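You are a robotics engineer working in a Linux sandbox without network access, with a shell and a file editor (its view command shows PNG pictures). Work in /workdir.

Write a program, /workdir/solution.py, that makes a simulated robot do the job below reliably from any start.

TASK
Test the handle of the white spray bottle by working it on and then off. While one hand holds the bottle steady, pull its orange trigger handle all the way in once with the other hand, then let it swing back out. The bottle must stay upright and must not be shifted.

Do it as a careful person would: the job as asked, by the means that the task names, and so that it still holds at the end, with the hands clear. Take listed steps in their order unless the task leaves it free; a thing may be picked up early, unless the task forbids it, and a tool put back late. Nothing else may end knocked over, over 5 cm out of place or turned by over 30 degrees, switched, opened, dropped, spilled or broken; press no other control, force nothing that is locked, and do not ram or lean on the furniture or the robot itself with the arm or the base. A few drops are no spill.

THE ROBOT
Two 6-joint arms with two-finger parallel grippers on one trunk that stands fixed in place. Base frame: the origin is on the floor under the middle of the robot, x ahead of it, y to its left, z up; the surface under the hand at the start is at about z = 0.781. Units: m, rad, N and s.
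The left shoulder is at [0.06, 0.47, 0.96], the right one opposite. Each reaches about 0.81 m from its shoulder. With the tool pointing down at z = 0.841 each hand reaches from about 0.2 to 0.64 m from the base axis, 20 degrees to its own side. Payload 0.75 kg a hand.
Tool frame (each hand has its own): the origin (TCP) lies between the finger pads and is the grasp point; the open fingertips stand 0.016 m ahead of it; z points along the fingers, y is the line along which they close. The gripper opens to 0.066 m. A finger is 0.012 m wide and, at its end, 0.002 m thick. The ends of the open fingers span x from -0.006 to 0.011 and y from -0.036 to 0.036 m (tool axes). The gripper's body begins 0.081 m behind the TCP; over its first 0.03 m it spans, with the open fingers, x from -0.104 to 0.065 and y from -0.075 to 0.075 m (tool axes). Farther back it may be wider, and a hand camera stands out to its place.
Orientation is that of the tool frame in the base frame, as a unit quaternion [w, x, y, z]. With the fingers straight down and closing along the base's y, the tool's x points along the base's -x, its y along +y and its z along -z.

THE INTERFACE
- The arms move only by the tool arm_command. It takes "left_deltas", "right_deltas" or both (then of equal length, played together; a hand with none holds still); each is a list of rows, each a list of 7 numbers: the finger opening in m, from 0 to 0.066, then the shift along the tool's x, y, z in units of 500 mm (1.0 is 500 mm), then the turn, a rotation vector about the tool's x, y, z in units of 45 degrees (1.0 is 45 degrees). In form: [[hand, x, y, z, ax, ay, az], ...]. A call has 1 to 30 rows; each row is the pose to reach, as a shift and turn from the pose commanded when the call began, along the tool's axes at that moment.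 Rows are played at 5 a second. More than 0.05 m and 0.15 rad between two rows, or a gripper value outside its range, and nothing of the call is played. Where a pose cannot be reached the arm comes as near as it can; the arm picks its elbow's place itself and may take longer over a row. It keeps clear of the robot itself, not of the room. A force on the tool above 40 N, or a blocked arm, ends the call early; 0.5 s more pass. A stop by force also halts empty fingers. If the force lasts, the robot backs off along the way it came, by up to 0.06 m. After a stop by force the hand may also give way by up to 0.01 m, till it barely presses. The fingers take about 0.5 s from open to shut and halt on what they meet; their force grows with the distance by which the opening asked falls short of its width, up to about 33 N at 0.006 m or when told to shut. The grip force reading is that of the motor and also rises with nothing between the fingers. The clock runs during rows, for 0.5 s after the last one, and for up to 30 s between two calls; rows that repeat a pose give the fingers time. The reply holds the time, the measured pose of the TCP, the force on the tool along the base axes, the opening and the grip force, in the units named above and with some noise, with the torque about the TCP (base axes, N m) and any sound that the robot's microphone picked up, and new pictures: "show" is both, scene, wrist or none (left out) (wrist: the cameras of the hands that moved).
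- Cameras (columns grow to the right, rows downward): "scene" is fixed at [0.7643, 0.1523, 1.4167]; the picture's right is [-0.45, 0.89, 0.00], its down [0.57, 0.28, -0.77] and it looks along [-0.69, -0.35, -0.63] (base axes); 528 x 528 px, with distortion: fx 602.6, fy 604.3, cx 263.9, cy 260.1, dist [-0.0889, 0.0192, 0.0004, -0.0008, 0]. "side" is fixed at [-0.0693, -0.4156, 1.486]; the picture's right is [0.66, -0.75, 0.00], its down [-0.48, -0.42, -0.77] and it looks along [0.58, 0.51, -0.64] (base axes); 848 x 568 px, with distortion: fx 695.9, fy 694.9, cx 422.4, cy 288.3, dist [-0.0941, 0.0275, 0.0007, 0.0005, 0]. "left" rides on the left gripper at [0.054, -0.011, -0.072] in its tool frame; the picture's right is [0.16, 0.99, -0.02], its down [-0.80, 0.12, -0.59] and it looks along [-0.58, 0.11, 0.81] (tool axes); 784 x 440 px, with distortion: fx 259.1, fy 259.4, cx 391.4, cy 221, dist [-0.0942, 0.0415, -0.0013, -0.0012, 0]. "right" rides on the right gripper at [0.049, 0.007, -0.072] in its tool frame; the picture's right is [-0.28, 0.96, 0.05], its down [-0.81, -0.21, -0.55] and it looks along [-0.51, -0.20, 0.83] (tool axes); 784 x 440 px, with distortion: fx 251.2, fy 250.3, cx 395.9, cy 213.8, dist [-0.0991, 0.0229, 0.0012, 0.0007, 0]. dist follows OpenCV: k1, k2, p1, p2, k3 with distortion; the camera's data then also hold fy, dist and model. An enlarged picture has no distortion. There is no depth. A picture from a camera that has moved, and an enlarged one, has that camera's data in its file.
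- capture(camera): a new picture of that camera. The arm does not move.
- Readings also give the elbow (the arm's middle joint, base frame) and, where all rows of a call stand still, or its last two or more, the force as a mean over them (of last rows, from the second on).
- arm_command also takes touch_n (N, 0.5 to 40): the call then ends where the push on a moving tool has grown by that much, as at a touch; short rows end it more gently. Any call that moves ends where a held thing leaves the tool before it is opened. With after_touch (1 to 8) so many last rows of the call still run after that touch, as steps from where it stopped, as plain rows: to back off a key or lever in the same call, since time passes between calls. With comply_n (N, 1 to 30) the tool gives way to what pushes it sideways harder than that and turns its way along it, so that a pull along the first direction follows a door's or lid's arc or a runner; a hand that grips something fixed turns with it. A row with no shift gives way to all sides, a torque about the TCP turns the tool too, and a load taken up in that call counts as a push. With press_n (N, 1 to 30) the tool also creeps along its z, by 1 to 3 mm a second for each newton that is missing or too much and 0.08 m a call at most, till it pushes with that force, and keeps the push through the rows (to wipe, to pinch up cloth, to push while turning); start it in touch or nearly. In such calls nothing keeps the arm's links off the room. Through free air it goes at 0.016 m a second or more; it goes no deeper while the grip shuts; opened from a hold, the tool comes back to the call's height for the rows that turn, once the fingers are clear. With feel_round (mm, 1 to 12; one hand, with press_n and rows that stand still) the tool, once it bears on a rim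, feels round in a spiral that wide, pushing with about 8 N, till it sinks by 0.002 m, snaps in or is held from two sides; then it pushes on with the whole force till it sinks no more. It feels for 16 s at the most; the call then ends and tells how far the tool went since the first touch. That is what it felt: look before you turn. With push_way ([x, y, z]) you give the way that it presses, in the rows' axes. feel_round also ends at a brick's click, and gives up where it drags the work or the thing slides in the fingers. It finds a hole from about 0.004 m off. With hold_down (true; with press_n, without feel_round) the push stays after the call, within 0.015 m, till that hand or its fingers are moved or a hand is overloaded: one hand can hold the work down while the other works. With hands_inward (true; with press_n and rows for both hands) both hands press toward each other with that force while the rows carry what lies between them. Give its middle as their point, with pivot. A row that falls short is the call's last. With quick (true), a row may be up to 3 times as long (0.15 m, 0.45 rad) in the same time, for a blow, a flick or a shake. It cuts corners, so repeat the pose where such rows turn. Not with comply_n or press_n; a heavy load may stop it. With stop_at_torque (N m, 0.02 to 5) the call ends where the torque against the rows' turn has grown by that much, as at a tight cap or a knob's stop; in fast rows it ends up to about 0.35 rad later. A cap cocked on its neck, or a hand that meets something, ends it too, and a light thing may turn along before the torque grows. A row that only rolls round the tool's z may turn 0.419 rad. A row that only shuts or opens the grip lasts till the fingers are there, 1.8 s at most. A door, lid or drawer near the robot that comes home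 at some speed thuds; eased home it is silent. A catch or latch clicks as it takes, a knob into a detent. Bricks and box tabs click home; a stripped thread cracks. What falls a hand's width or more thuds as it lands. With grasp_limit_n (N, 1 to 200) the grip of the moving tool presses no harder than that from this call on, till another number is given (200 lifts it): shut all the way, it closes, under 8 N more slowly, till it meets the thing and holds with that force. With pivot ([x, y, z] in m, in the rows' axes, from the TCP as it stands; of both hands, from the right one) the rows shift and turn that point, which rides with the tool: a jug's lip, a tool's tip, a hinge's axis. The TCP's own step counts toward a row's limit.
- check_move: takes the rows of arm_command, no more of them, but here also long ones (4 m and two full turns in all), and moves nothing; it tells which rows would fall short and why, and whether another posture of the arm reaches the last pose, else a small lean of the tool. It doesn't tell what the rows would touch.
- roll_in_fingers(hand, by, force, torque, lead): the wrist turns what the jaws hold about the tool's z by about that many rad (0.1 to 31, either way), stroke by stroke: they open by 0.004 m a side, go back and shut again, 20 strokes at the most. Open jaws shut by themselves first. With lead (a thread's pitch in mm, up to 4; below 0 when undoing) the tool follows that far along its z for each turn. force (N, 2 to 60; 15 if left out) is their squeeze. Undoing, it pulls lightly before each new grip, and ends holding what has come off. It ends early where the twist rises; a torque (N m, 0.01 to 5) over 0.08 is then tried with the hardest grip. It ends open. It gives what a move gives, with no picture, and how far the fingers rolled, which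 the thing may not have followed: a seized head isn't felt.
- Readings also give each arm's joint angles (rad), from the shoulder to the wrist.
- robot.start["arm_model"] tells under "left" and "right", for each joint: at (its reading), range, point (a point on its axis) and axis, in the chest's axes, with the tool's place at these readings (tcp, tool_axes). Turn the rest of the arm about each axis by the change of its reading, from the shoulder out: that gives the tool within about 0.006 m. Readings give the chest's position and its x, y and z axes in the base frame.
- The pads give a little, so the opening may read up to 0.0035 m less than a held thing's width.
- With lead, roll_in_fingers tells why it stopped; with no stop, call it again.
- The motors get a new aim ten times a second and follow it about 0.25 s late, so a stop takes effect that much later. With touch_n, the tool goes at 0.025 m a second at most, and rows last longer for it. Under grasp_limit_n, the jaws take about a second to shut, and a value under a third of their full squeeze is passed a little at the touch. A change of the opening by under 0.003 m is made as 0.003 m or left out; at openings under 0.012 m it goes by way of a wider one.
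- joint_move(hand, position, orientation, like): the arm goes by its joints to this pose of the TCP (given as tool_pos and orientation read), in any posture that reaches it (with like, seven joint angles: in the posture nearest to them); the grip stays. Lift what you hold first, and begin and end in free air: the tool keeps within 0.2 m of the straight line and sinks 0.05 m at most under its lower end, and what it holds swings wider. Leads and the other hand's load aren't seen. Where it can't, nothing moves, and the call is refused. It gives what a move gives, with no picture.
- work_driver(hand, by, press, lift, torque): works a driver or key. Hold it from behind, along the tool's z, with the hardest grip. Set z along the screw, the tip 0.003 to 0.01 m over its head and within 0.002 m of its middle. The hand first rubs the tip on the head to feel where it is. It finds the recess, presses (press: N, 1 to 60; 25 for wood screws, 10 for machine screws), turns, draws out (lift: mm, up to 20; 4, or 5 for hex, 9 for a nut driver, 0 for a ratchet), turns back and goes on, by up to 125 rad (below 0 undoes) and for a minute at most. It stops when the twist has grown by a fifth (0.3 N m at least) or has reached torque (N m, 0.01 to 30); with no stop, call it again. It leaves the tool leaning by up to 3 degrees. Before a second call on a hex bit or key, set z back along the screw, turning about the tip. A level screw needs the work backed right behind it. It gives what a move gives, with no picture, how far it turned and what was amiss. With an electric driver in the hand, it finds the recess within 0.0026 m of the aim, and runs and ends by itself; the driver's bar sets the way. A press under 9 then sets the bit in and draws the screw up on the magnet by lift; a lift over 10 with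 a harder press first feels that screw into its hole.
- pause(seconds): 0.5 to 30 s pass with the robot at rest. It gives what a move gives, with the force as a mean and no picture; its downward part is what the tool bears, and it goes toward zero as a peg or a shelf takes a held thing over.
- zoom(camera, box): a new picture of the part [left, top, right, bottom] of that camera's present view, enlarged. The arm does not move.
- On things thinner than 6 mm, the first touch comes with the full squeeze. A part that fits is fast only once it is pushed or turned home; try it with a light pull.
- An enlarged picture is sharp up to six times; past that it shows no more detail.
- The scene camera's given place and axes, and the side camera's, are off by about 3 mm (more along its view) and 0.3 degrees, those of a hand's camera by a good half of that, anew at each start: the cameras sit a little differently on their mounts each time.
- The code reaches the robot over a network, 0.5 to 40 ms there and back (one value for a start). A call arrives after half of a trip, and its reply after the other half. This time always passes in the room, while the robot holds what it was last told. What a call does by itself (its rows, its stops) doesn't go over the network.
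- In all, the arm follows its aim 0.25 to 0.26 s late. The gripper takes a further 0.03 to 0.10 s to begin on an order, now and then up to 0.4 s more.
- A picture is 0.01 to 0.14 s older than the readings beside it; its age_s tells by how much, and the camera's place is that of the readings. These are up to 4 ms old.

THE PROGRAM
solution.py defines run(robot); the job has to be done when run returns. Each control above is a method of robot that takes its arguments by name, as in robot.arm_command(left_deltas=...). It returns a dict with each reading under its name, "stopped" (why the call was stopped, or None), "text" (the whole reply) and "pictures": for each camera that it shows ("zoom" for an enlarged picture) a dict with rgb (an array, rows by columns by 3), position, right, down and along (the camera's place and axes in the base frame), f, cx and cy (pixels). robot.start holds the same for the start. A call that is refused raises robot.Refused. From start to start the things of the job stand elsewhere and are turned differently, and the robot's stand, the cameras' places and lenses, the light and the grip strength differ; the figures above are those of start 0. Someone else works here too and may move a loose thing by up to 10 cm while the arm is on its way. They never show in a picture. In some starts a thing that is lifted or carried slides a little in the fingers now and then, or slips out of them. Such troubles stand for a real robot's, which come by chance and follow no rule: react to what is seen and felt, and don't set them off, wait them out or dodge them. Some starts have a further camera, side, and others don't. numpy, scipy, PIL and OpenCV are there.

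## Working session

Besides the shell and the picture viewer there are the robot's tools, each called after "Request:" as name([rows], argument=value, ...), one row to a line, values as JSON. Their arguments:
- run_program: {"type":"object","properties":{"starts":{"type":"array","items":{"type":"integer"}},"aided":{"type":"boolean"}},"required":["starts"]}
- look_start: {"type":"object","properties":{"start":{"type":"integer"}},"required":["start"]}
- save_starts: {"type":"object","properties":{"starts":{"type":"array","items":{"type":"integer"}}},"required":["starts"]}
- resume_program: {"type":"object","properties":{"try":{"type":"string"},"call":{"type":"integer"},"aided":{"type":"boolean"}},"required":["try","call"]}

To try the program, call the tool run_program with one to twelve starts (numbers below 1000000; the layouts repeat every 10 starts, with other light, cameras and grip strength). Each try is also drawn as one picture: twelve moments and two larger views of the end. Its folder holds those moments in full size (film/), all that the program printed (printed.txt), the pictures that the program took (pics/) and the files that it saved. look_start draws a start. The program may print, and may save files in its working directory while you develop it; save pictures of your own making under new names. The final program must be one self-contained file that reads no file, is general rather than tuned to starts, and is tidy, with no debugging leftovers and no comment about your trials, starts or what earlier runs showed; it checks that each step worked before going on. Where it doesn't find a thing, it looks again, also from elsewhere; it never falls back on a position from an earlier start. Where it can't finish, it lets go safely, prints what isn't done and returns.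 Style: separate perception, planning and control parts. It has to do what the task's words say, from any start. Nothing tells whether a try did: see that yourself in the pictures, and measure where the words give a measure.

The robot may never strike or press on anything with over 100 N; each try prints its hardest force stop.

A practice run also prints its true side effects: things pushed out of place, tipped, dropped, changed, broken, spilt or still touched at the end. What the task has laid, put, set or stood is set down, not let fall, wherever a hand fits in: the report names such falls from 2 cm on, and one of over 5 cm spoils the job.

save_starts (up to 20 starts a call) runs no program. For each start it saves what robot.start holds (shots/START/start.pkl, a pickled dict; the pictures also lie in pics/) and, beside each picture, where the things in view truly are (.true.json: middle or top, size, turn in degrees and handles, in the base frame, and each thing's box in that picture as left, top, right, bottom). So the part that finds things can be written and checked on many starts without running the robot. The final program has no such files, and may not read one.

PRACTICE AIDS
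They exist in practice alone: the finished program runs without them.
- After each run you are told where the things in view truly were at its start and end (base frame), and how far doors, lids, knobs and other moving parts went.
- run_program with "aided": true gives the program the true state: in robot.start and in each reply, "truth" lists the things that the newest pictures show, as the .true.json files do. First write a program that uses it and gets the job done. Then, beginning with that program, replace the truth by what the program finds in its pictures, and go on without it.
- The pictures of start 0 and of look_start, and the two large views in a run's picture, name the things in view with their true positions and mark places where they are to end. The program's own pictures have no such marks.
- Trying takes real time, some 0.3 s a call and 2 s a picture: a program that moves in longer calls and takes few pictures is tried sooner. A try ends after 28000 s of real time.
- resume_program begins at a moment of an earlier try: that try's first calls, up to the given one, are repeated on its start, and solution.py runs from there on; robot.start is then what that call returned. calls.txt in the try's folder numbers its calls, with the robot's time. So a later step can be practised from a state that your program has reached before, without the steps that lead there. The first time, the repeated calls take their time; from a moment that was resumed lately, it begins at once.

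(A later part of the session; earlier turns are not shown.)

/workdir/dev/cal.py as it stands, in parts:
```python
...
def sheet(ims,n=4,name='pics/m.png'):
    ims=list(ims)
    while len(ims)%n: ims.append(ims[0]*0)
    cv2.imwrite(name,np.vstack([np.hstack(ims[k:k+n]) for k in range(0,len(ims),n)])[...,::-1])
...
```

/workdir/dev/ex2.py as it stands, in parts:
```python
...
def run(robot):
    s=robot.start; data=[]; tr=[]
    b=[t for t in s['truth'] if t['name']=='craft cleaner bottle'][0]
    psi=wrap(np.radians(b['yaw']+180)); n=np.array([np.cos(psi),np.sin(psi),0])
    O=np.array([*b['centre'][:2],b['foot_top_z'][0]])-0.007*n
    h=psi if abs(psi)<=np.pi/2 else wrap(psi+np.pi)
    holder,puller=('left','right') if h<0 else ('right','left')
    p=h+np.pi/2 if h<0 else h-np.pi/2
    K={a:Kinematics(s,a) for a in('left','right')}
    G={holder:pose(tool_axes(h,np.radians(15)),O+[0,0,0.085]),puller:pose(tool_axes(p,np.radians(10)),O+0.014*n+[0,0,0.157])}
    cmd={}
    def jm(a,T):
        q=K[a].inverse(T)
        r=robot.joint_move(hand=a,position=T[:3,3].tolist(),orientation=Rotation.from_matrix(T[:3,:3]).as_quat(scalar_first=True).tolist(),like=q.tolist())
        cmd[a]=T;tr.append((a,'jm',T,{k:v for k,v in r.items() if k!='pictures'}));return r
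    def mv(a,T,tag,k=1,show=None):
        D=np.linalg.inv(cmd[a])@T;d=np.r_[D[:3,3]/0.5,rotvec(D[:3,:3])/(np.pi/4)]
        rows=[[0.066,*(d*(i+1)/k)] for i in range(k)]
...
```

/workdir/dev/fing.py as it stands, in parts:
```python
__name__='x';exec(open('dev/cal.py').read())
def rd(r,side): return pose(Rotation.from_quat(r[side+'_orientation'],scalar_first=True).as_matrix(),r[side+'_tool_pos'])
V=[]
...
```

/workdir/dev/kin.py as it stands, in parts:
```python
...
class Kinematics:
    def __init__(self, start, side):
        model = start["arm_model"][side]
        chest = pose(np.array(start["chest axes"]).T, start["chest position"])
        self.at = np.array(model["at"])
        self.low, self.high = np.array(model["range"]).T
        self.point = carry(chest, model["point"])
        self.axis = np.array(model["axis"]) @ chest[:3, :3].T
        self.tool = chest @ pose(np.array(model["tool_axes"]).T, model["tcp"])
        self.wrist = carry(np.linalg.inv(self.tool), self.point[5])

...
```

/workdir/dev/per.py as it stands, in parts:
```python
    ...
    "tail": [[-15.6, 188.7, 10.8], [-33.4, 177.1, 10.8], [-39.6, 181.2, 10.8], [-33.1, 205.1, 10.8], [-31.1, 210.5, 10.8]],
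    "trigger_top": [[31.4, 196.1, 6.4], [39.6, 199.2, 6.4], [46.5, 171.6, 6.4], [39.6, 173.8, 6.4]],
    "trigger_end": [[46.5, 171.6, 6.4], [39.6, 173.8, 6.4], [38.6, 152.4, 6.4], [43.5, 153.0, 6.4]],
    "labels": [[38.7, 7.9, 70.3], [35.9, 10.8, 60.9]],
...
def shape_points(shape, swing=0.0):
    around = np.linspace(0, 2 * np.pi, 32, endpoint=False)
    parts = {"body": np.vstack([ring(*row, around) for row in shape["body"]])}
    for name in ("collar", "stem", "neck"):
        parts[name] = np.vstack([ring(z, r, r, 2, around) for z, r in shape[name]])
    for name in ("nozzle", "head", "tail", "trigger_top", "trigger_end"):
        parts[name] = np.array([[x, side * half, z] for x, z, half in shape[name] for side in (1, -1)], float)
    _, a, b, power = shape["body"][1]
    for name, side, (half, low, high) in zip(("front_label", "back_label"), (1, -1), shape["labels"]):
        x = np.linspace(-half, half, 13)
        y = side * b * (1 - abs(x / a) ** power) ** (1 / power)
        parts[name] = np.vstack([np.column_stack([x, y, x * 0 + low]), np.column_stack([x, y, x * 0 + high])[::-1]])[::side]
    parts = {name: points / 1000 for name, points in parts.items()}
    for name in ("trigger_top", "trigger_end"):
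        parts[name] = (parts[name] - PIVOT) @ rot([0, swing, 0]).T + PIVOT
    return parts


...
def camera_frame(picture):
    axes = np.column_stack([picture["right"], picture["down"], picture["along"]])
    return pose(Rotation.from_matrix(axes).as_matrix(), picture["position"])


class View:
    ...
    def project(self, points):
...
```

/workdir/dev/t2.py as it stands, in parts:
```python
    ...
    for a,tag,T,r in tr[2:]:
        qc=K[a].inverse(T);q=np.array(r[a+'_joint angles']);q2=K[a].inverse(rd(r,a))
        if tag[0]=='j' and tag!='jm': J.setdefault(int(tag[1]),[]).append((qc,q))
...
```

View /workdir/pics/m.png

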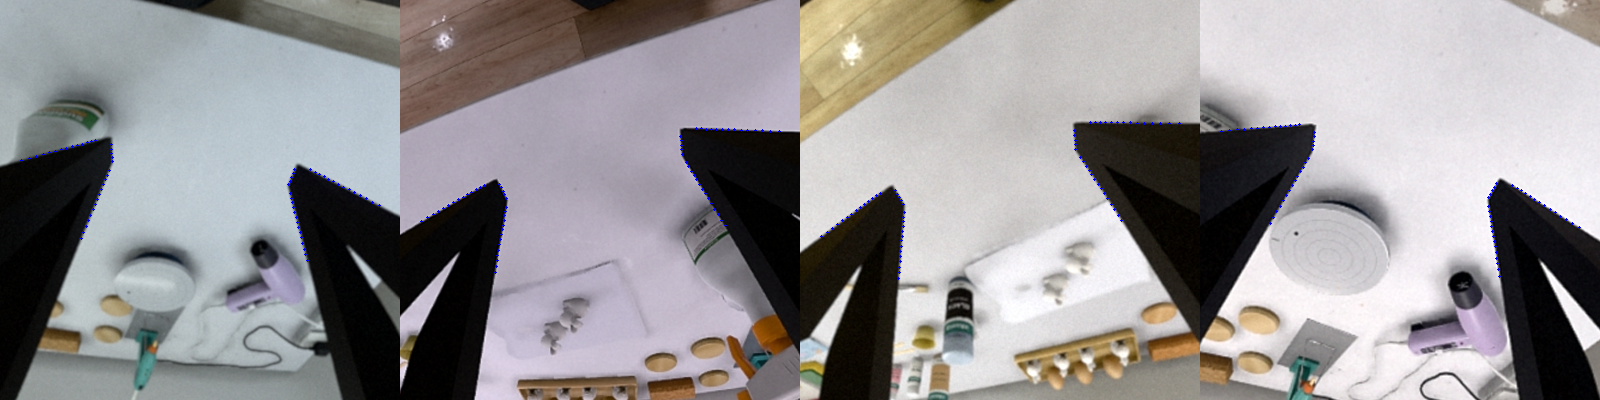

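```bash
cd /workdir; cat > v.py <<'E'
__name__='x';exec(open('dev/cal.py').read())
ims=[]
for i,c in((5,'side'),(14,'scene'),(7,'side'),(1,'side')):
    p=pickle.load(open(f'shots/{i}/start.pkl','rb'))['pictures'][c];w=View(p)
    X,Y=np.meshgrid(np.arange(-.3,.4,.002),np.arange(.7,-.7,-.002))
    px=w.project(np.column_stack([X.ravel(),Y.ravel(),X.ravel()*0+.833])).reshape(*X.shape,2).astype('f')
    im=(255*(cv2.remap(p['rgb'],px,None,1)/255.)**.4).astype('u1')
    for k in range(0,700,50): im[k,:]=(0,0,255)
    for k in range(0,350,50): im[:,k]=(255,0,0) if k==150 else (0,0,255)
    ims.append(im)
sheet(ims)
E
python3 v.py
```

```text
(no output)
```

View /workdir/pics/m.png

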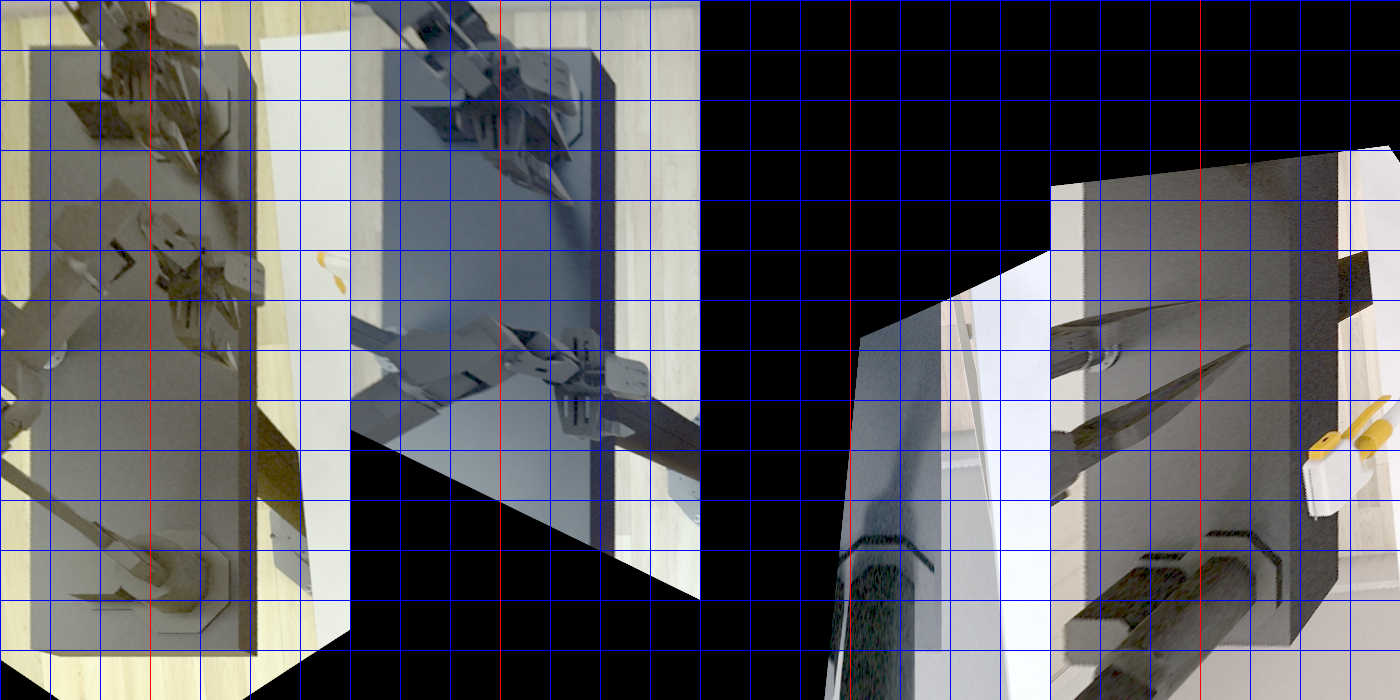

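```bash
cd /workdir; cat > dev/core.py <<'E'
"""Tests the trigger of a spray bottle.

One hand holds the bottle's body. The other comes in from the side, sets one finger behind the neck and
one on the trigger, squeezes once and opens again. The fixed cameras find the bottle; each hand is then
steered in by its own camera, since the arms' readings are too coarse for that.
"""
from dataclasses import dataclass
from itertools import product

import cv2
import numpy as np
from scipy.spatial import ConvexHull, cKDTree
from scipy.spatial.transform import Rotation

SIDES = ("left", "right")
UP = np.array([0.0, 0.0, 1.0])
OPEN = 0.066


class Trouble(Exception):
    """A step did not work."""


# ---------------------------------------------------------------------------------------------------------
# Geometry
# ---------------------------------------------------------------------------------------------------------

def rot(vector):
    return Rotation.from_rotvec(vector).as_matrix()


def rotvec(frame):
    return Rotation.from_matrix(frame[:3, :3]).as_rotvec()


def pose(rotation=np.eye(3), position=(0, 0, 0)):
    frame = np.eye(4)
    frame[:3, :3], frame[:3, 3] = rotation, position
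    return frame


def inv(frame):
    return pose(frame[:3, :3].T, -frame[:3, 3] @ frame[:3, :3])


def turn_about(vector, point):
    turn = rot(vector)
    return pose(turn, point - turn @ point)


def carry(frame, points):
    return np.asarray(points) @ frame[:3, :3].T + frame[:3, 3]


def apart(first, second):
    """Distance and angle between two frames."""
    change = inv(first) @ second
    return np.linalg.norm(change[:3, 3]), np.linalg.norm(rotvec(change))


def unit(vectors):
    return vectors / np.linalg.norm(vectors, axis=-1, keepdims=True)


def wrap(angle):
    return (angle + np.pi) % (2 * np.pi) - np.pi


def ramp(value, zero, one):
    return np.clip((value - zero) / (one - zero), 0, 1)


def read_pose(reply, side):
    w, x, y, z = reply[side + "_orientation"]
    return pose(Rotation.from_quat([x, y, z, w]).as_matrix(), reply[side + "_tool_pos"])


# ---------------------------------------------------------------------------------------------------------
# Perception
# ---------------------------------------------------------------------------------------------------------

NONE, WHITE, GREEN, ORANGE = range(4)

# The bottle's shape in mm. Its frame: origin under the neck at the foot, x toward the nozzle, z up.
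# Round parts: (z, radius). Body: (z, half length, half width, superellipse power).
# Flat parts: corners (x, z, half width). Labels, on +y and -y: (half length, bottom, top).
SHAPE = {
    "collar": [[160.0, 16.4], [177.7, 16.4]],
    "stem": [[177.7, 11.0], [190.1, 11.0]],
    "neck": [[134.6, 13.6], [160.0, 13.6]],
    "body": [[0.0, 37.5, 23.7, 2.7], [4.6, 41.3, 26.0, 2.7], [75.2, 41.3, 26.0, 2.7], [91.6, 36.7, 22.8, 2.7],
             [134.6, 13.6, 13.6, 2.0]],
    "nozzle": [[44.7, 203.7, 7.4], [57.4, 203.7, 7.4], [57.4, 218.5, 7.4], [44.7, 218.5, 7.4]],
    "head": [[43.4, 221.2, 10.8], [44.2, 200.7, 10.8], [12.6, 190.7, 10.8], [-15.6, 188.7, 10.8],
             [-31.1, 210.5, 10.8], [-23.3, 217.7, 10.8]],
    "tail": [[-15.6, 188.7, 10.8], [-33.4, 177.1, 10.8], [-39.6, 181.2, 10.8], [-33.1, 205.1, 10.8],
             [-31.1, 210.5, 10.8]],
    "trigger_top": [[31.4, 196.1, 6.4], [39.6, 199.2, 6.4], [46.5, 171.6, 6.4], [39.6, 173.8, 6.4]],
    "trigger_end": [[46.5, 171.6, 6.4], [39.6, 173.8, 6.4], [38.6, 152.4, 6.4], [43.5, 153.0, 6.4]],
    "labels": [[38.7, 7.9, 70.3], [35.9, 10.8, 60.9]],
}
TRIGGER = ("trigger_top", "trigger_end")
TRIGGER_PIVOT = np.array([0.033, 0.0, 0.203])
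TRIGGER_STROKE = np.radians(20)
COLLAR = np.array([0.0, 0.0, 0.169])
ROUGH_SURFACE_Z = 0.78  # only seeds the search; the fit finds the height
# Outline of one open fingertip in the tool frame, as the hand's camera sees it.
FINGERTIP = np.array([[-12.2, 36.4, -15], [-0.9, 33.3, 16], [7.5, 33.3, 16], [8.6, 36.3, 16], [14.9, 49.6, -15]]) / 1000


def ring(height, a, b, power):
    angles = np.linspace(0, 2 * np.pi, 32, endpoint=False)
    circle = np.column_stack([np.cos(angles), np.sin(angles)])
    return np.column_stack([np.sign(circle) * abs(circle) ** (2 / power) * [a, b], np.full(32, height)])


def shape_points(shape, swing):
    """The corners of each part in m, with the trigger swung in by an angle."""
    parts = {"body": np.vstack([ring(*row) for row in shape["body"]])}
    for name in ("collar", "stem", "neck"):
        parts[name] = np.vstack([ring(z, r, r, 2) for z, r in shape[name]])
    for name in ("nozzle", "head", "tail") + TRIGGER:
        parts[name] = np.array([[x, side * half, z] for x, z, half in shape[name] for side in (1, -1)])
    _, a, b, power = shape["body"][1]
    for name, side, (half, low, high) in zip(("front_label", "back_label"), (1, -1), shape["labels"]):
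        x = half * np.sin(np.linspace(-1.2, 1.2, 13)) / np.sin(1.2)
        y = side * b * (1 - abs(x / a) ** power) ** (1 / power)
        rims = [np.column_stack([x, y, np.full(len(x), z)]) for z in (low, high)]
        parts[name] = np.vstack([rims[0], rims[1][::-1]])[::side]
    parts = {name: points / 1000 for name, points in parts.items()}
    for name in TRIGGER:
        parts[name] = carry(turn_about([0, swing, 0], TRIGGER_PIVOT), parts[name])
    return parts


class BottleModel:
    """The bottle as convex parts; tells which colour edges an eye should see."""

    def __init__(self, scale=1.0, swing=0.0):
        self.scale = scale
        self.parts = {name: points * scale for name, points in shape_points(SHAPE, swing).items()}
        self.names = list(self.parts)
        self.colour = np.array([GREEN if "label" in name else WHITE if name in ("body", "neck", "head", "tail")
                                else ORANGE for name in self.names] + [NONE])
        self.planes = {name: np.unique(ConvexHull(points).equations.round(7), axis=0)
                       for name, points in self.parts.items() if "label" not in name}

    def first_hit(self, eye, points):
        """For the ray through each point: the part that it meets (-1 for none) and where, as a share of the ray."""
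        rays = points - eye
        nearest, part = np.full(len(rays), np.inf), np.full(len(rays), -1)
        for name, planes in self.planes.items():
            slope = rays @ planes[:, :3].T + 1e-12
            where = -(planes[:, :3] @ eye + planes[:, 3]) / slope
            enter = np.where(slope < 0, where, -np.inf).max(axis=1)
            leave = np.where(slope > 0, where, np.inf).min(axis=1)
            hit = (enter < leave) & (enter < nearest)
            nearest[hit], part[hit] = enter[hit], self.names.index(name)
        return part, nearest

    def rims(self, eye, spacing):
        """Points along the silhouette of every part, hidden or not, with their tangents and parts."""
        ahead = unit(0.7 * COLLAR - eye)
        across = np.cross(ahead, UP)
        screen = np.array([across, np.cross(ahead, across)])
        points, tangents, parts = [], [], []
        for index, (name, corners) in enumerate(self.parts.items()):
            if name in self.planes:
                rays = corners - eye
                corners = corners[ConvexHull(rays @ screen.T / (rays @ ahead)[:, None]).vertices]
            sides = np.roll(corners, -1, axis=0) - corners
            lengths = np.linalg.norm(sides, axis=1)
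            ends = np.cumsum(lengths)
            along = np.arange(spacing / 2, ends[-1], spacing * (1 if self.colour[index] == ORANGE else 2))
            k = np.searchsorted(ends, along)
            points.append(corners[k] + (1 - (ends[k] - along) / lengths[k])[:, None] * sides[k])
            tangents.append(sides[k])
            parts.append(np.full(len(k), index))
        return np.vstack(points), np.vstack(tangents), np.concatenate(parts)

    def outline(self, eye, spacing):
        """The visible edge points, their outward directions and the parts that give them their colour."""
        points, tangents, part = self.rims(eye, spacing)
        outward = unit(np.cross(tangents, points - eye))
        inner, _ = self.first_hit(eye, points - 0.8 * spacing * outward)
        outer, _ = self.first_hit(eye, points + 0.8 * spacing * outward)
        _, depth = self.first_hit(eye, points - 0.0001 * outward)
        own, other = self.colour[part], self.colour[outer]
        buried = (1 - depth) * np.linalg.norm(points - eye, axis=1)
        keep = np.where(own == GREEN, (buried < 0.001) & (inner == 0) & (outer == 0),
                        (buried < 0.006) & (inner == part) & (own != other))
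        outward[other > own] *= -1
        return points[keep], outward[keep], np.where(other > own, outer, part)[keep]


class View:
    """A picture with its camera. Layers: red, green, blue, then how green, how orange and how hidden a pixel is."""

    def __init__(self, picture, on_hand=False):
        axes = np.column_stack([picture["right"], picture["down"], picture["along"]])
        self.frame = pose(Rotation.from_matrix(axes).as_matrix(), picture["position"])
        self.focal = np.array([picture["f"], picture.get("fy", picture["f"])])
        self.centre = np.array([picture["cx"], picture["cy"]])
        self.dist = np.array(picture.get("dist", np.zeros(5)), float)
        rgb = cv2.GaussianBlur(np.asarray(picture["rgb"], np.float32), (0, 0), 0.8)
        top = rgb.max(axis=2)
        pale = (rgb.min(axis=2) > 0.55 * top) & (top > 60)
        if pale.sum() > 500:
            cast = np.median(rgb[pale], axis=0)
            rgb = rgb * (cast.mean() / cast)
        r, g, b = np.moveaxis(rgb, 2, 0)
        hue = (g - b) / np.maximum(r - b, 1)
        orange = ramp((r - b) / (r + 10), 0.45, 0.72) * ramp(hue, 0.1, 0.2) * ramp(hue, 0.85, 0.72) * ramp(r - b, 15, 35)
        green = ramp((g - np.maximum(r, b)) / (g + 15), 0.06, 0.22) * ramp(g, 20, 35)
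        fingers = ramp(top, 75, 55) * (1 - np.maximum(orange, green)) * on_hand
        self.rgb = rgb.astype(np.float32)
        self.marks = np.dstack([green, orange, fingers]).astype(np.float32)
        self.size = np.array(top.shape[::-1])

    @property
    def eye(self):
        return self.frame[:3, 3]

    def project(self, points):
        local = carry(inv(self.frame), points)
        x, y = (local[:, :2] / np.maximum(local[:, 2:], 1e-3)).T
        k1, k2, p1, p2, k3 = self.dist
        r2 = x * x + y * y
        radial = 1 + r2 * (k1 + r2 * (k2 + r2 * k3))
        bent = np.column_stack([x * radial + 2 * p1 * x * y + p2 * (r2 + 2 * x * x),
                                y * radial + p1 * (r2 + 2 * y * y) + 2 * p2 * x * y])
        return bent * self.focal + self.centre

    def ray(self, pixel):
        bent = (np.asarray(pixel, float) - self.centre) / self.focal
        flat = cv2.undistortPoints(bent.reshape(1, 1, 2), np.eye(3), self.dist).ravel()
        return self.frame[:3, :3] @ unit(np.r_[flat, 1])

    def edges(self, model, place, spacing=0.0015):
        """The model's edges in the picture: points, pixels, outward steps of 1 mm in pixels, and parts."""
        points, outward, part = model.outline(carry(inv(place), self.eye), spacing)
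        pixels = self.project(carry(place, points))
        normal = self.project(carry(place, points + 0.001 * outward)) - pixels
        inside = np.all((pixels > 3) & (pixels < self.size - 4), axis=1)
        return points[inside], pixels[inside], normal[inside], part[inside]

    def sample(self, pixels):
        grid = pixels.astype(np.float32)
        return np.dstack([cv2.remap(layers, grid, None, cv2.INTER_LINEAR, borderMode=cv2.BORDER_REPLICATE)
                          for layers in (self.rgb, self.marks)])


@dataclass
class Fit:
    """The bottle's pose by one picture, with the shares of its orange and other edges that were found there."""
    place: np.ndarray
    eye: np.ndarray
    orange: float = 0.0
    other: float = 0.0
    support: float = 0.0

    @property
    def good(self):
        return self.orange > 0.5 and self.other > 0.35 and self.orange + self.other > 1.1


@dataclass
class Bottle:
    place: np.ndarray
    model: BottleModel


def slide_outline(view, model, place, reach_mm):
    """Slides the outline over the picture; gives the best score and the pose that belongs to it."""
    _, pixels, normal, part = view.edges(model, place, spacing=0.003)
    coloured = model.colour[part] > WHITE
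    pixels, normal, orange = pixels[coloured], normal[coloured], model.colour[part][coloured] == ORANGE
    if orange.sum() < 8:
        return -np.inf, place
    line = np.arange(-reach_mm, reach_mm + 0.1, 1.5) * np.median(np.linalg.norm(normal[orange], axis=1))
    shifts = np.stack(np.meshgrid(line, line), axis=-1).reshape(-1, 1, 2)
    inner, outer = (view.sample(pixels + mm * normal + shifts) for mm in (-2.2, 2.8))
    contrast = inner - outer
    score = np.where(orange, contrast[..., 4] - 0.3 * (1 - inner[..., 5]), 0.5 * contrast[..., 3]).sum(axis=1)
    middle = pixels[orange].mean(axis=0)
    swing = np.cross(view.ray(middle), view.ray(middle + shifts[score.argmax(), 0]))
    collar = carry(place, COLLAR)
    return score.max(), pose(position=carry(turn_about(swing, view.eye), collar) - collar) @ place


def match_edges(view, pixels, normal, colour, radius):
    """Looks along each normal for an edge of that colour; gives its offset in pixels and its weight."""
    offsets = np.arange(-radius - 3, radius + 3.25, 0.5)
    strip = view.sample(pixels[:, None] + offsets[:, None] * normal[:, None])
    offsets, inner, outer = offsets[6:-6], strip[:, :-12], strip[:, 12:]
    drop = np.maximum(inner - outer, strip[:, 3:-9] - strip[:, 9:-3])
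    drop = np.where((colour == ORANGE)[:, None], drop[..., 4], drop[..., 3])
    slope = np.linalg.norm(strip[:, 2:, :3] - strip[:, :-2, :3], axis=2)
    before, here, after = slope[:, 4:-6], slope[:, 5:-5], slope[:, 6:-4]
    steepest = (here * (drop > 0.25)).max(axis=1, keepdims=True).clip(1)
    quality = np.where((colour == WHITE)[:, None], 0.5 * ramp(here, 3, 12) * (inner[..., 3:5].max(axis=2) < 0.2),
                       ramp(drop, 0.25, 0.7) * np.sqrt(here / steepest))
    quality *= (np.maximum(inner[..., 5], outer[..., 5]) < 0.5) & (here >= before) & (here > after)
    best = (quality * (1 - 0.6 * abs(offsets) / radius)).argmax(axis=1)
    before, here, after, quality = (a[np.arange(len(best)), best] for a in (before, here, after, quality))
    finer = 0.25 * (before - after) / np.minimum(before - 2 * here + after, -1e-6)
    return offsets[best] + np.clip(finer, -0.5, 0.5), quality


def fit_outline(view, model, guess, prior, about, sigma):
    """Refines a guessed pose on the picture's edges. The prior may shift, and turn about a point, by about sigma."""
    def placed(x):
        return pose(position=x[:3]) @ turn_about(x[3:], about) @ prior

    sigma, change = np.array(sigma), guess @ inv(prior)
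    x = np.r_[carry(change, about) - about, rotvec(change)]
    for reach_mm in (7, 7, 5, 4, 3, 3, 2, 2, 1.5, 1.5):
        points, pixels, normal, part = view.edges(model, placed(x))
        if len(points) < 20:
            return Fit(guess, view.eye)
        per_mm, normal, colour = np.linalg.norm(normal, axis=1), unit(normal), model.colour[part]
        radius = max(3.0, np.round(reach_mm * np.median(per_mm)))
        offset, weight = match_edges(view, pixels, normal, colour, radius)
        weight *= (colour > WHITE) | (reach_mm <= 4)
        nudged = [view.project(carry(placed(x + 1e-5 * axis), points)) for axis in np.eye(6)]
        slopes = ((nudged - pixels) * normal).sum(axis=2).T / 1e-5
        noise, step = np.maximum(0.5, 0.3 * per_mm), np.zeros(6)
        for soft in np.geomspace(radius, radius / 4, 5):
            w = weight / (1 + ((offset - slopes @ step) / soft) ** 2) ** 2 / (3 * noise) ** 2
            step = np.linalg.solve(slopes.T @ (slopes * w[:, None]) + np.diag(sigma ** -2),
                                   slopes.T @ (w * offset) - x / sigma ** 2)
        x = x + step
    found = (weight > 0.2) & (abs(offset - slopes @ step) < 2.5 * noise)
    in_view = found | (view.sample(np.array([pixels - 3 * normal, pixels + 3 * normal]))[..., 5].max(axis=0) < 0.5)
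    shares = [(found & kind).sum() / max((in_view & kind).sum(), 50) for kind in (colour == ORANGE, colour != ORANGE)]
    return Fit(placed(x), view.eye, *shares, support=found.sum() - 0.4 * in_view.sum())


def upright_guesses(view, model, collars, reach_mm):
    """Upright poses with the collar near one of these points, best first."""
    guesses = [slide_outline(view, model, pose(rot(yaw * UP), collar - COLLAR), reach_mm)
               for collar in collars for yaw in np.radians(np.arange(0, 360, 20))]
    return [place for score, place in sorted(guesses, key=lambda guess: -guess[0]) if score > 5]


def orange_spots(view):
    """Where the largest orange patches would be if they were the collar of a bottle within reach."""
    _, _, stats, middles = cv2.connectedComponentsWithStats((view.marks[..., 1] > 0.6).astype(np.uint8))
    spots = []
    for area, middle in zip(stats[1:, cv2.CC_STAT_AREA], middles[1:]):
        ray = view.ray(middle)
        distance = (ROUGH_SURFACE_Z + COLLAR[2] - view.eye[2]) / (ray[2] - 1e-9)
        spot, area_mm = view.eye + distance * ray, area * (1000 * distance / view.focal[0]) ** 2
        if distance > 0.1 and 80 < area_mm < 4000 and 0.15 < spot[0] < 0.85 and abs(spot[1]) < 0.45:
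            spots.append((area_mm, spot))
    return [spot for _, spot in sorted(spots, key=lambda entry: -entry[0])[:5]]


def fit_upright(view, model, guesses, tilt=0.007):
    """The best good fit from these guesses, or None."""
    fits = [fit_outline(view, model, guess, guess, carry(guess, COLLAR), [0.03] * 3 + [tilt, tilt, 0.4])
            for guess in guesses]
    return max((fit for fit in fits if fit.good), key=lambda fit: fit.support, default=None)


def combine(fits):
    """One upright bottle from the fits of one or more cameras; views that cross also give its size."""
    rows, values = [[0, 0, 0, 1 / 0.015]], [1 / 0.015]
    for fit in fits:
        rows += list(np.column_stack([np.eye(3), fit.eye - carry(fit.place, COLLAR)]) / 0.004)
        values += list(fit.eye / 0.004)
    *collar, scale = np.linalg.lstsq(np.array(rows), np.array(values), rcond=None)[0]
    nozzle = sum(fit.place[:3, 0] * max(fit.support, 1) for fit in fits)
    return Bottle(pose(rot(np.arctan2(nozzle[1], nozzle[0]) * UP), collar - scale * COLLAR), BottleModel(scale))


class FixedCameras:
    """Finds the bottle with the cameras in the room."""

    def __init__(self, robot):
        self.robot = robot
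        self.model = BottleModel()
        self.views = {name: View(picture) for name, picture in robot.start["pictures"].items() if name not in SIDES}

    def close_up(self, camera, place):
        """An enlarged view of the bottle's place, or None if the camera doesn't cover it."""
        view, middle = self.views[camera], carry(place, [0, 0, 0.12])
        half = 0.135 * view.focal[0] / np.linalg.norm(middle - view.eye)
        corners = np.clip(view.project([middle]) + [[-half], [half]], 0, view.size).astype(int)
        if np.any(corners[1] - corners[0] < half):
            return None
        return View(self.robot.zoom(camera=camera, box=corners.ravel().tolist())["pictures"]["zoom"])

    def look_at(self, place):
        """The bottle, if it stands upright near this place."""
        fits = []
        for camera in self.views:
            view = self.close_up(camera, place)
            if view is not None:
                guesses = upright_guesses(view, self.model, [carry(place, COLLAR)], 24)
                fits.append(fit_upright(view, self.model, guesses[:3]))
        fits = sorted(filter(None, fits), key=lambda fit: -fit.support)
        agreeing = [fit for fit in fits if np.all(np.less(apart(fit.place, fits[0].place), (0.07, 0.2)))]
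        return combine(agreeing) if fits else None

    def search(self):
        """The bottle, wherever it stands; None if no camera shows it."""
        for camera in self.views:
            view = View(self.robot.capture(camera=camera)["pictures"][camera])
            for guess in upright_guesses(view, self.model, orange_spots(view), 21)[:1]:
                bottle = self.look_at(guess)
                if bottle:
                    return bottle
        return None


class HandCamera:
    """Tells where a hand truly is against the bottle."""

    def __init__(self, side):
        self.side = side
        self.mount_error = None
        self.forget()

    def forget(self):
        self.bias = np.eye(4)  # the true tool frame within the frame that is read
        self.tracking = False

    def tool(self, reply):
        return read_pose(reply, self.side) @ self.bias

    def view(self, reply):
        view = View(reply["pictures"][self.side], on_hand=True)
        view.frame = inv(read_pose(reply, self.side)) @ view.frame
        if self.mount_error is None and reply[self.side + "_width"] > OPEN - 0.0015:
            self.mount_error = self.fingertip_offset(view)
        if self.mount_error is not None:
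            view.frame[:3, 3] -= self.mount_error
        view.frame = self.tool(reply) @ view.frame
        return view

    @staticmethod
    def fingertip_offset(view):
        """How far the open fingertips seem to lie off their place in the tool frame; None if they aren't clear."""
        share = np.linspace(0.1, 0.9, 10)[:, None]
        runs = [(tip[k], tip[k + 1] - tip[k], side) for side in (1, -1) for tip in [FINGERTIP * [1, side, 1]]
                for k in (0, 1, 3)]
        points = np.vstack([first + share * run for first, run, _ in runs])
        tangents = np.repeat([run * side for _, run, side in runs], len(share), axis=0)
        shift = np.zeros(3)
        for radius in (20, 14, 8, 4, 4):
            pixels = view.project(points + shift)
            normal = unit(view.project(points + shift + 0.01 * tangents) - pixels)[:, ::-1] * [1, -1]
            offsets = np.arange(-radius, radius + 0.1, 0.5)
            grey = view.sample(pixels[:, None] + offsets[:, None] * normal[:, None])[..., :3].mean(axis=2)
            rise = grey[:, 2:] - grey[:, :-2]
            offset, clear = offsets[1:-1][rise.argmax(axis=1)], rise.max(axis=1) > 6
            nudged = [view.project(points + shift + 1e-4 * axis) for axis in np.eye(3)]
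            slopes, step = ((nudged - pixels) * normal).sum(axis=2).T / 1e-4, np.zeros(3)
            for soft in np.geomspace(radius, 1, 5):
                w = clear / (1 + ((offset - slopes @ step) / soft) ** 2) ** 2
                step = np.linalg.solve(slopes.T @ (slopes * w[:, None]) + np.eye(3) / 0.002 ** 2,
                                       slopes.T @ (w * offset) - shift / 0.002 ** 2)
            shift += step
        return shift if np.mean(clear & (abs(offset) < 1.1)) > 0.75 and np.linalg.norm(shift) < 0.008 else None

    def sight(self, reply, bottle):
        """Updates the bias from the reply's picture; gives the tool's pose in the bottle's frame."""
        view, tool = self.view(reply), self.tool(reply)
        reach_mm, shift, turn = (15, 0.004, 0.02) if self.tracking else (60, 0.012, 0.06)
        _, guess = slide_outline(view, bottle.model, bottle.place, reach_mm)
        fit = fit_outline(view, bottle.model, guess, bottle.place, tool[:3, 3], [shift] * 3 + [turn] * 3)
        seen = inv(fit.place) @ tool
        if not fit.good or np.any(np.greater(apart(tool, bottle.place @ seen), (4.5 * shift, 4.5 * turn))):
            raise Trouble(f"the {self.side} hand's camera doesn't show the bottle where it should be")
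        self.bias = inv(read_pose(reply, self.side)) @ bottle.place @ seen
        self.tracking = True
        return seen

    def search(self, reply):
        """The bottle, roughly, from a picture taken from above; None if it isn't in it."""
        view, model = self.view(reply), BottleModel()
        fit = fit_upright(view, model, upright_guesses(view, model, orange_spots(view), 21)[:4], tilt=0.07)
        return combine([fit]) if fit else None

    def trigger_swing(self, reply, bottle):
        """How far the trigger is in, by the reply's picture; None if that doesn't show."""
        try:
            self.sight(reply, bottle)
        except Trouble:
            return None
        view, swings, scores = self.view(reply), np.radians(np.arange(-6, 28, 2.0)), []
        for swing in swings:
            model = BottleModel(bottle.model.scale, swing)
            _, pixels, normal, part = view.edges(model, bottle.place)
            inner, outer = view.sample(np.array([pixels - normal, pixels + normal]))
            on_trigger = np.isin(part, [model.names.index(name) for name in TRIGGER])
            scores.append(((inner[:, 4] - outer[:, 4]) * (1 - outer[:, 5]))[on_trigger].sum())
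        if max(scores) < 10:
            return None
        return np.average(swings, weights=np.clip(np.array(scores) - 0.8 * max(scores), 0, None))


# ---------------------------------------------------------------------------------------------------------
# Planning
# ---------------------------------------------------------------------------------------------------------

# The room that a hand takes up, as boxes in the tool frame: x from, x to, half width, z from, z to.
HAND_BOXES = [(-0.015, 0.02, 0.045, -0.045, 0.016), (-0.03, 0.03, 0.06, -0.081, -0.045),
              (-0.036, 0.036, 0.075, -0.11, -0.081), (-0.104, -0.036, 0.025, -0.14, -0.097),
              (0.036, 0.07, 0.03, -0.095, -0.06), (-0.035, 0.035, 0.035, -0.22, -0.11)]
HAND = np.vstack([list(product(np.linspace(x0, x1, 4), np.linspace(-y, y, 6), np.linspace(z0, z1, 3)))
                  for x0, x1, y, z0, z1 in HAND_BOXES])
DECK_AHEAD, DECK_BELOW = 0.12, 0.127  # front edge and top of the robot's own deck, from a shoulder
PAD = np.array([0.0033, 0.0, 0.004])  # between the middles of the finger pads, in the tool frame
HOLD_POINT = np.array([0.0, 0.0, 0.074])  # top of the body's straight part
PINCH_POINT = np.array([0.0155, 0.0, 0.153])  # midway between the back of the neck and the trigger's face
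PINCH_ROLL = np.radians(6)  # keeps the rear finger under the collar and the front one well on the trigger
TRAVEL_HEIGHT = 0.36  # over the bottle's foot
# Stations on the way in: distance back, height over the grasp, and the miss allowed along the tool's x, y and z.
HOLD_STATIONS = [(0.14, 0.07, None), (0.09, 0.03, (0.015, 0.015, 0.015)), (0.062, 0.014, (0.007, 0.004, 0.007)),
                 (0.03, 0.007, (0.006, 0.003, 0.006)), (0.0, 0.0, (0.005, 0.0015, 0.005))]
PULL_STATIONS = [(0.13, 0.04, None), (0.07, 0.018, (0.015, 0.015, 0.015)), (0.042, 0.01, (0.006, 0.004, 0.006)),
                 (0.025, 0.005, (0.004, 0.0015, 0.004)), (0.012, 0.002, (0.003, 0.002, 0.004)),
                 (0.0, 0.0, (0.0025, 0.002, 0.003))]


def tool_axes(heading, pitch, roll=0.0):
    """The tool pointing along a heading, pitched down from level, with its jaws about level."""
    level = np.array([[0.0, 0, 1], [0, 1, 0], [-1, 0, 0]])
    return Rotation.from_euler("ZYX", [heading, pitch, roll]).as_matrix() @ level


class Kinematics:
    """One arm's joints and tool pose in the base frame."""

    def __init__(self, start, side):
        model = start["arm_model"][side]
        chest = pose(np.array(start["chest axes"]).T, start["chest position"])
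        self.at = np.array(model["at"])
        self.low, self.high = np.array(model["range"]).T
        self.point = carry(chest, model["point"])
        self.axis = np.array(model["axis"]) @ chest[:3, :3].T
        self.tool = chest @ pose(Rotation.from_matrix(np.array(model["tool_axes"]).T).as_matrix(), model["tcp"])
        self.shoulder, elbow, wrist = self.point[[1, 3, 5]]
        self.upper, self.fore = np.linalg.norm(elbow - self.shoulder), np.linalg.norm(wrist - elbow)
        self.wrist = carry(inv(self.tool), wrist)

    def chain(self, joints):
        frame = np.eye(4)
        for axis, point, angle in zip(self.axis, self.point, joints - self.at):
            frame = frame @ turn_about(axis * angle, point)
        return frame

    def forward(self, joints):
        return self.chain(joints) @ self.tool

    def spare_reach(self, target):
        return self.upper + self.fore - np.linalg.norm(carry(target, self.wrist) - self.shoulder)

    def triangle(self, wrist):
        """Bearing and lift of the upper arm, and the elbow's inner angle, for a place of the wrist."""
        span = wrist - self.shoulder
        reach = np.clip(np.linalg.norm(span), 0.05, self.upper + self.fore - 1e-4)
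        lift = np.arccos((self.upper ** 2 + reach ** 2 - self.fore ** 2) / (2 * self.upper * reach))
        bend = np.arccos((self.upper ** 2 + self.fore ** 2 - reach ** 2) / (2 * self.upper * self.fore))
        return np.array([np.arctan2(span[1], span[0]), np.arcsin(unit(span)[2]) + lift, bend])

    def inverse(self, target, like=np.zeros(7)):
        """The joints for a tool pose, with the wrist in the posture nearest to like."""
        joints = self.at.copy()
        change = self.triangle(carry(target, self.wrist)) - self.triangle(self.point[5])
        joints[[0, 1, 3]] += change * [self.axis[0, 2], -1, -1]
        straight = rot(-self.axis[5] * self.at[5])
        rest = (inv(self.chain(joints)) @ target @ inv(self.tool))[:3, :3] @ straight.T
        basis = np.column_stack([self.axis[4], self.axis[5], np.cross(self.axis[4], self.axis[5])])
        roll, pitch, spin = Rotation.from_matrix(basis.T @ rest @ basis).as_euler("XYX")
        sense = np.sign(self.axis[4] @ straight @ self.axis[6])
        postures = [np.r_[joints[:4], wrap(self.at[4] + a), b, wrap(self.at[6] + sense * c)]
                    for a, b, c in ((roll, pitch, spin), (roll + np.pi, -pitch, spin + np.pi))]
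        return min(postures, key=lambda posture: abs(posture - like)[[4, 6]].sum())

    def strain(self, target):
        """A cost that grows near full stretch and near a straight wrist; infinite out of reach."""
        joints, spare = self.inverse(target), self.spare_reach(target)
        if spare < 0.006 or np.any(joints < self.low) or np.any(joints > self.high):
            return np.inf
        return 6 * ramp(spare, 0.05, 0.0) ** 2 + 4 * ramp(abs(joints[5]), 0.5, 0.0) ** 2


@dataclass
class Approach:
    """One hand's way to the bottle; the grasp is the tool's pose in the bottle's frame."""
    side: str
    kinematics: Kinematics
    grasp: np.ndarray
    stations: list

    def station(self, place, back, up):
        """The tool's pose back from the grasp and above it; higher where the robot's deck is in the way."""
        frame = place @ self.grasp
        frame[:3, 3] += up * UP - back * unit(frame[:3, 2] * [1, 1, 0])
        frame[2, 3] += self.deck_lift(frame)
        return frame

    def deck_lift(self, frame):
        points = carry(frame, HAND) - self.kinematics.shoulder
        floor = 0.025 - DECK_BELOW - 2 * np.maximum(points[:, 0] - DECK_AHEAD - 0.015, 0)
        return max(0.0, (floor - points[:, 2]).max())

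    def outside(self, place):
        return self.station(place, *self.stations[0][:2])

    def overhead(self, place):
        return self.station(place, self.stations[0][0], TRAVEL_HEIGHT - self.grasp[2, 3])

    def cost(self, place):
        grasp = place @ self.grasp
        if self.deck_lift(grasp) > 0 or self.kinematics.spare_reach(self.overhead(place)) < 0.005:
            return np.inf
        return self.kinematics.strain(grasp) + 0.3 * self.kinematics.strain(self.outside(place))


def hold_options(side, kinematics, bottle, heading):
    """Grasps across the body's flat sides, from about this heading in the bottle's frame, with their costs."""
    from_front = np.cos(heading) < 0  # the hand's bracket then has to stay clear of the nozzle
    for skew, pitch in product((0, -7, 7, -14, 14), (12,) if from_front else (18, 12)):
        axes = tool_axes(heading + np.radians(skew), np.radians(pitch))
        grasp = pose(axes, bottle.model.scale * HOLD_POINT - axes @ (PAD + [0, 0, 0.005]))
        approach = Approach(side, kinematics, grasp, HOLD_STATIONS)
        yield approach.cost(bottle.place) + (skew / 7) ** 2 - pitch / 40, approach


def pull_options(side, kinematics, bottle, heading):
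    """Pinches across neck and trigger, from about this heading in the bottle's frame, with their costs."""
    for skew, pitch in product((0, -8, 8, -16, 16), (12, 5, 19)):
        axes = tool_axes(heading + np.radians(skew), np.radians(pitch), -PINCH_ROLL * np.sin(heading))
        grasp = pose(axes, bottle.model.scale * PINCH_POINT - axes @ PAD)
        approach = Approach(side, kinematics, grasp, PULL_STATIONS)
        yield approach.cost(bottle.place) + (skew / 14) ** 2 + ((pitch - 12) / 14) ** 2, approach


def hand_gap(first, second):
    return cKDTree(carry(first, HAND)).query(carry(second, HAND))[0].min()


def plan_approaches(kinematics, bottle):
    """Chooses which hand holds and which pulls, and from where. The hands stand about square to each other."""
    best, choice = np.inf, None
    for (holder, puller), heading in product((SIDES, SIDES[::-1]), (0, np.pi)):
        square = heading + (np.pi / 2 if holder == "left" else -np.pi / 2)
        for (hold_cost, hold), (pull_cost, pull) in product(hold_options(holder, kinematics[holder], bottle, heading),
                                                            pull_options(puller, kinematics[puller], bottle, square)):
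            between = bottle.place[:3, :3] @ (hold.grasp[:3, 2] + pull.grasp[:3, 2])
            cost = hold_cost + pull_cost + 2 * np.arctan2(between[1], between[0]) ** 2
            if cost < best:
                gap = hand_gap(hold.grasp, pull.grasp)
                cost += 5 * ramp(gap, 0.045, 0.0) ** 2
                if gap > 0.012 and cost < best:
                    best, choice = cost, (hold, pull)
    if choice is None:
        raise Trouble("the hands can't both reach the bottle where it stands")
    return choice


def parking_pose(kinematics, ahead=0.24, inward=0.17):
    """Tool down, high up and well to the arm's own side."""
    shoulder = kinematics.shoulder
    return pose(tool_axes(0, np.pi / 2), shoulder + [ahead, -inward * np.sign(shoulder[1]), 0.19])


def lookout_poses(kinematics):
    """High poses from which the hand's camera overlooks the table, and which free other views."""
    inward = -np.sign(kinematics.shoulder[1])
    return [pose(tool_axes(inward * heading, np.pi / 2), parking_pose(kinematics, ahead, aside)[:3, 3])
            for ahead, aside, heading in ((0.2, 0.2, 0.9), (0.12, 0.33, 0.4), (0.38, 0.1, 1.4))]


# ---------------------------------------------------------------------------------------------------------
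# Control
# ---------------------------------------------------------------------------------------------------------

# Friction and weight: how far each joint's command must lead for it to move down (first row) or up its range.
JOINT_LEAD = np.array([[-4, -40, 0, -12, -7, -9, -5], [3, -4, 0, 3, 7, 5, 5]]) / 1000
JOINT_SLACK = np.array([0.6, 1.5, 1, 2, 3, 3, 4]) / 1000  # smaller errors are left alone
LEAD_LIMIT = np.array([8, 25, 0, 15, 15, 15, 15]) / 1000
HOLD_FORCE = 15
BODY_WIDTH = (0.042, 0.059)  # opening with the body between the fingers
PINCH_TOUCH, PINCH_HOME = 0.056, 0.042  # about the opening at the start and at the end of the trigger's stroke


class Arm:
    """Moves one arm and keeps track of what it was told."""

    def __init__(self, robot, side):
        self.robot, self.side = robot, side
        self.kinematics = Kinematics(robot.start, side)
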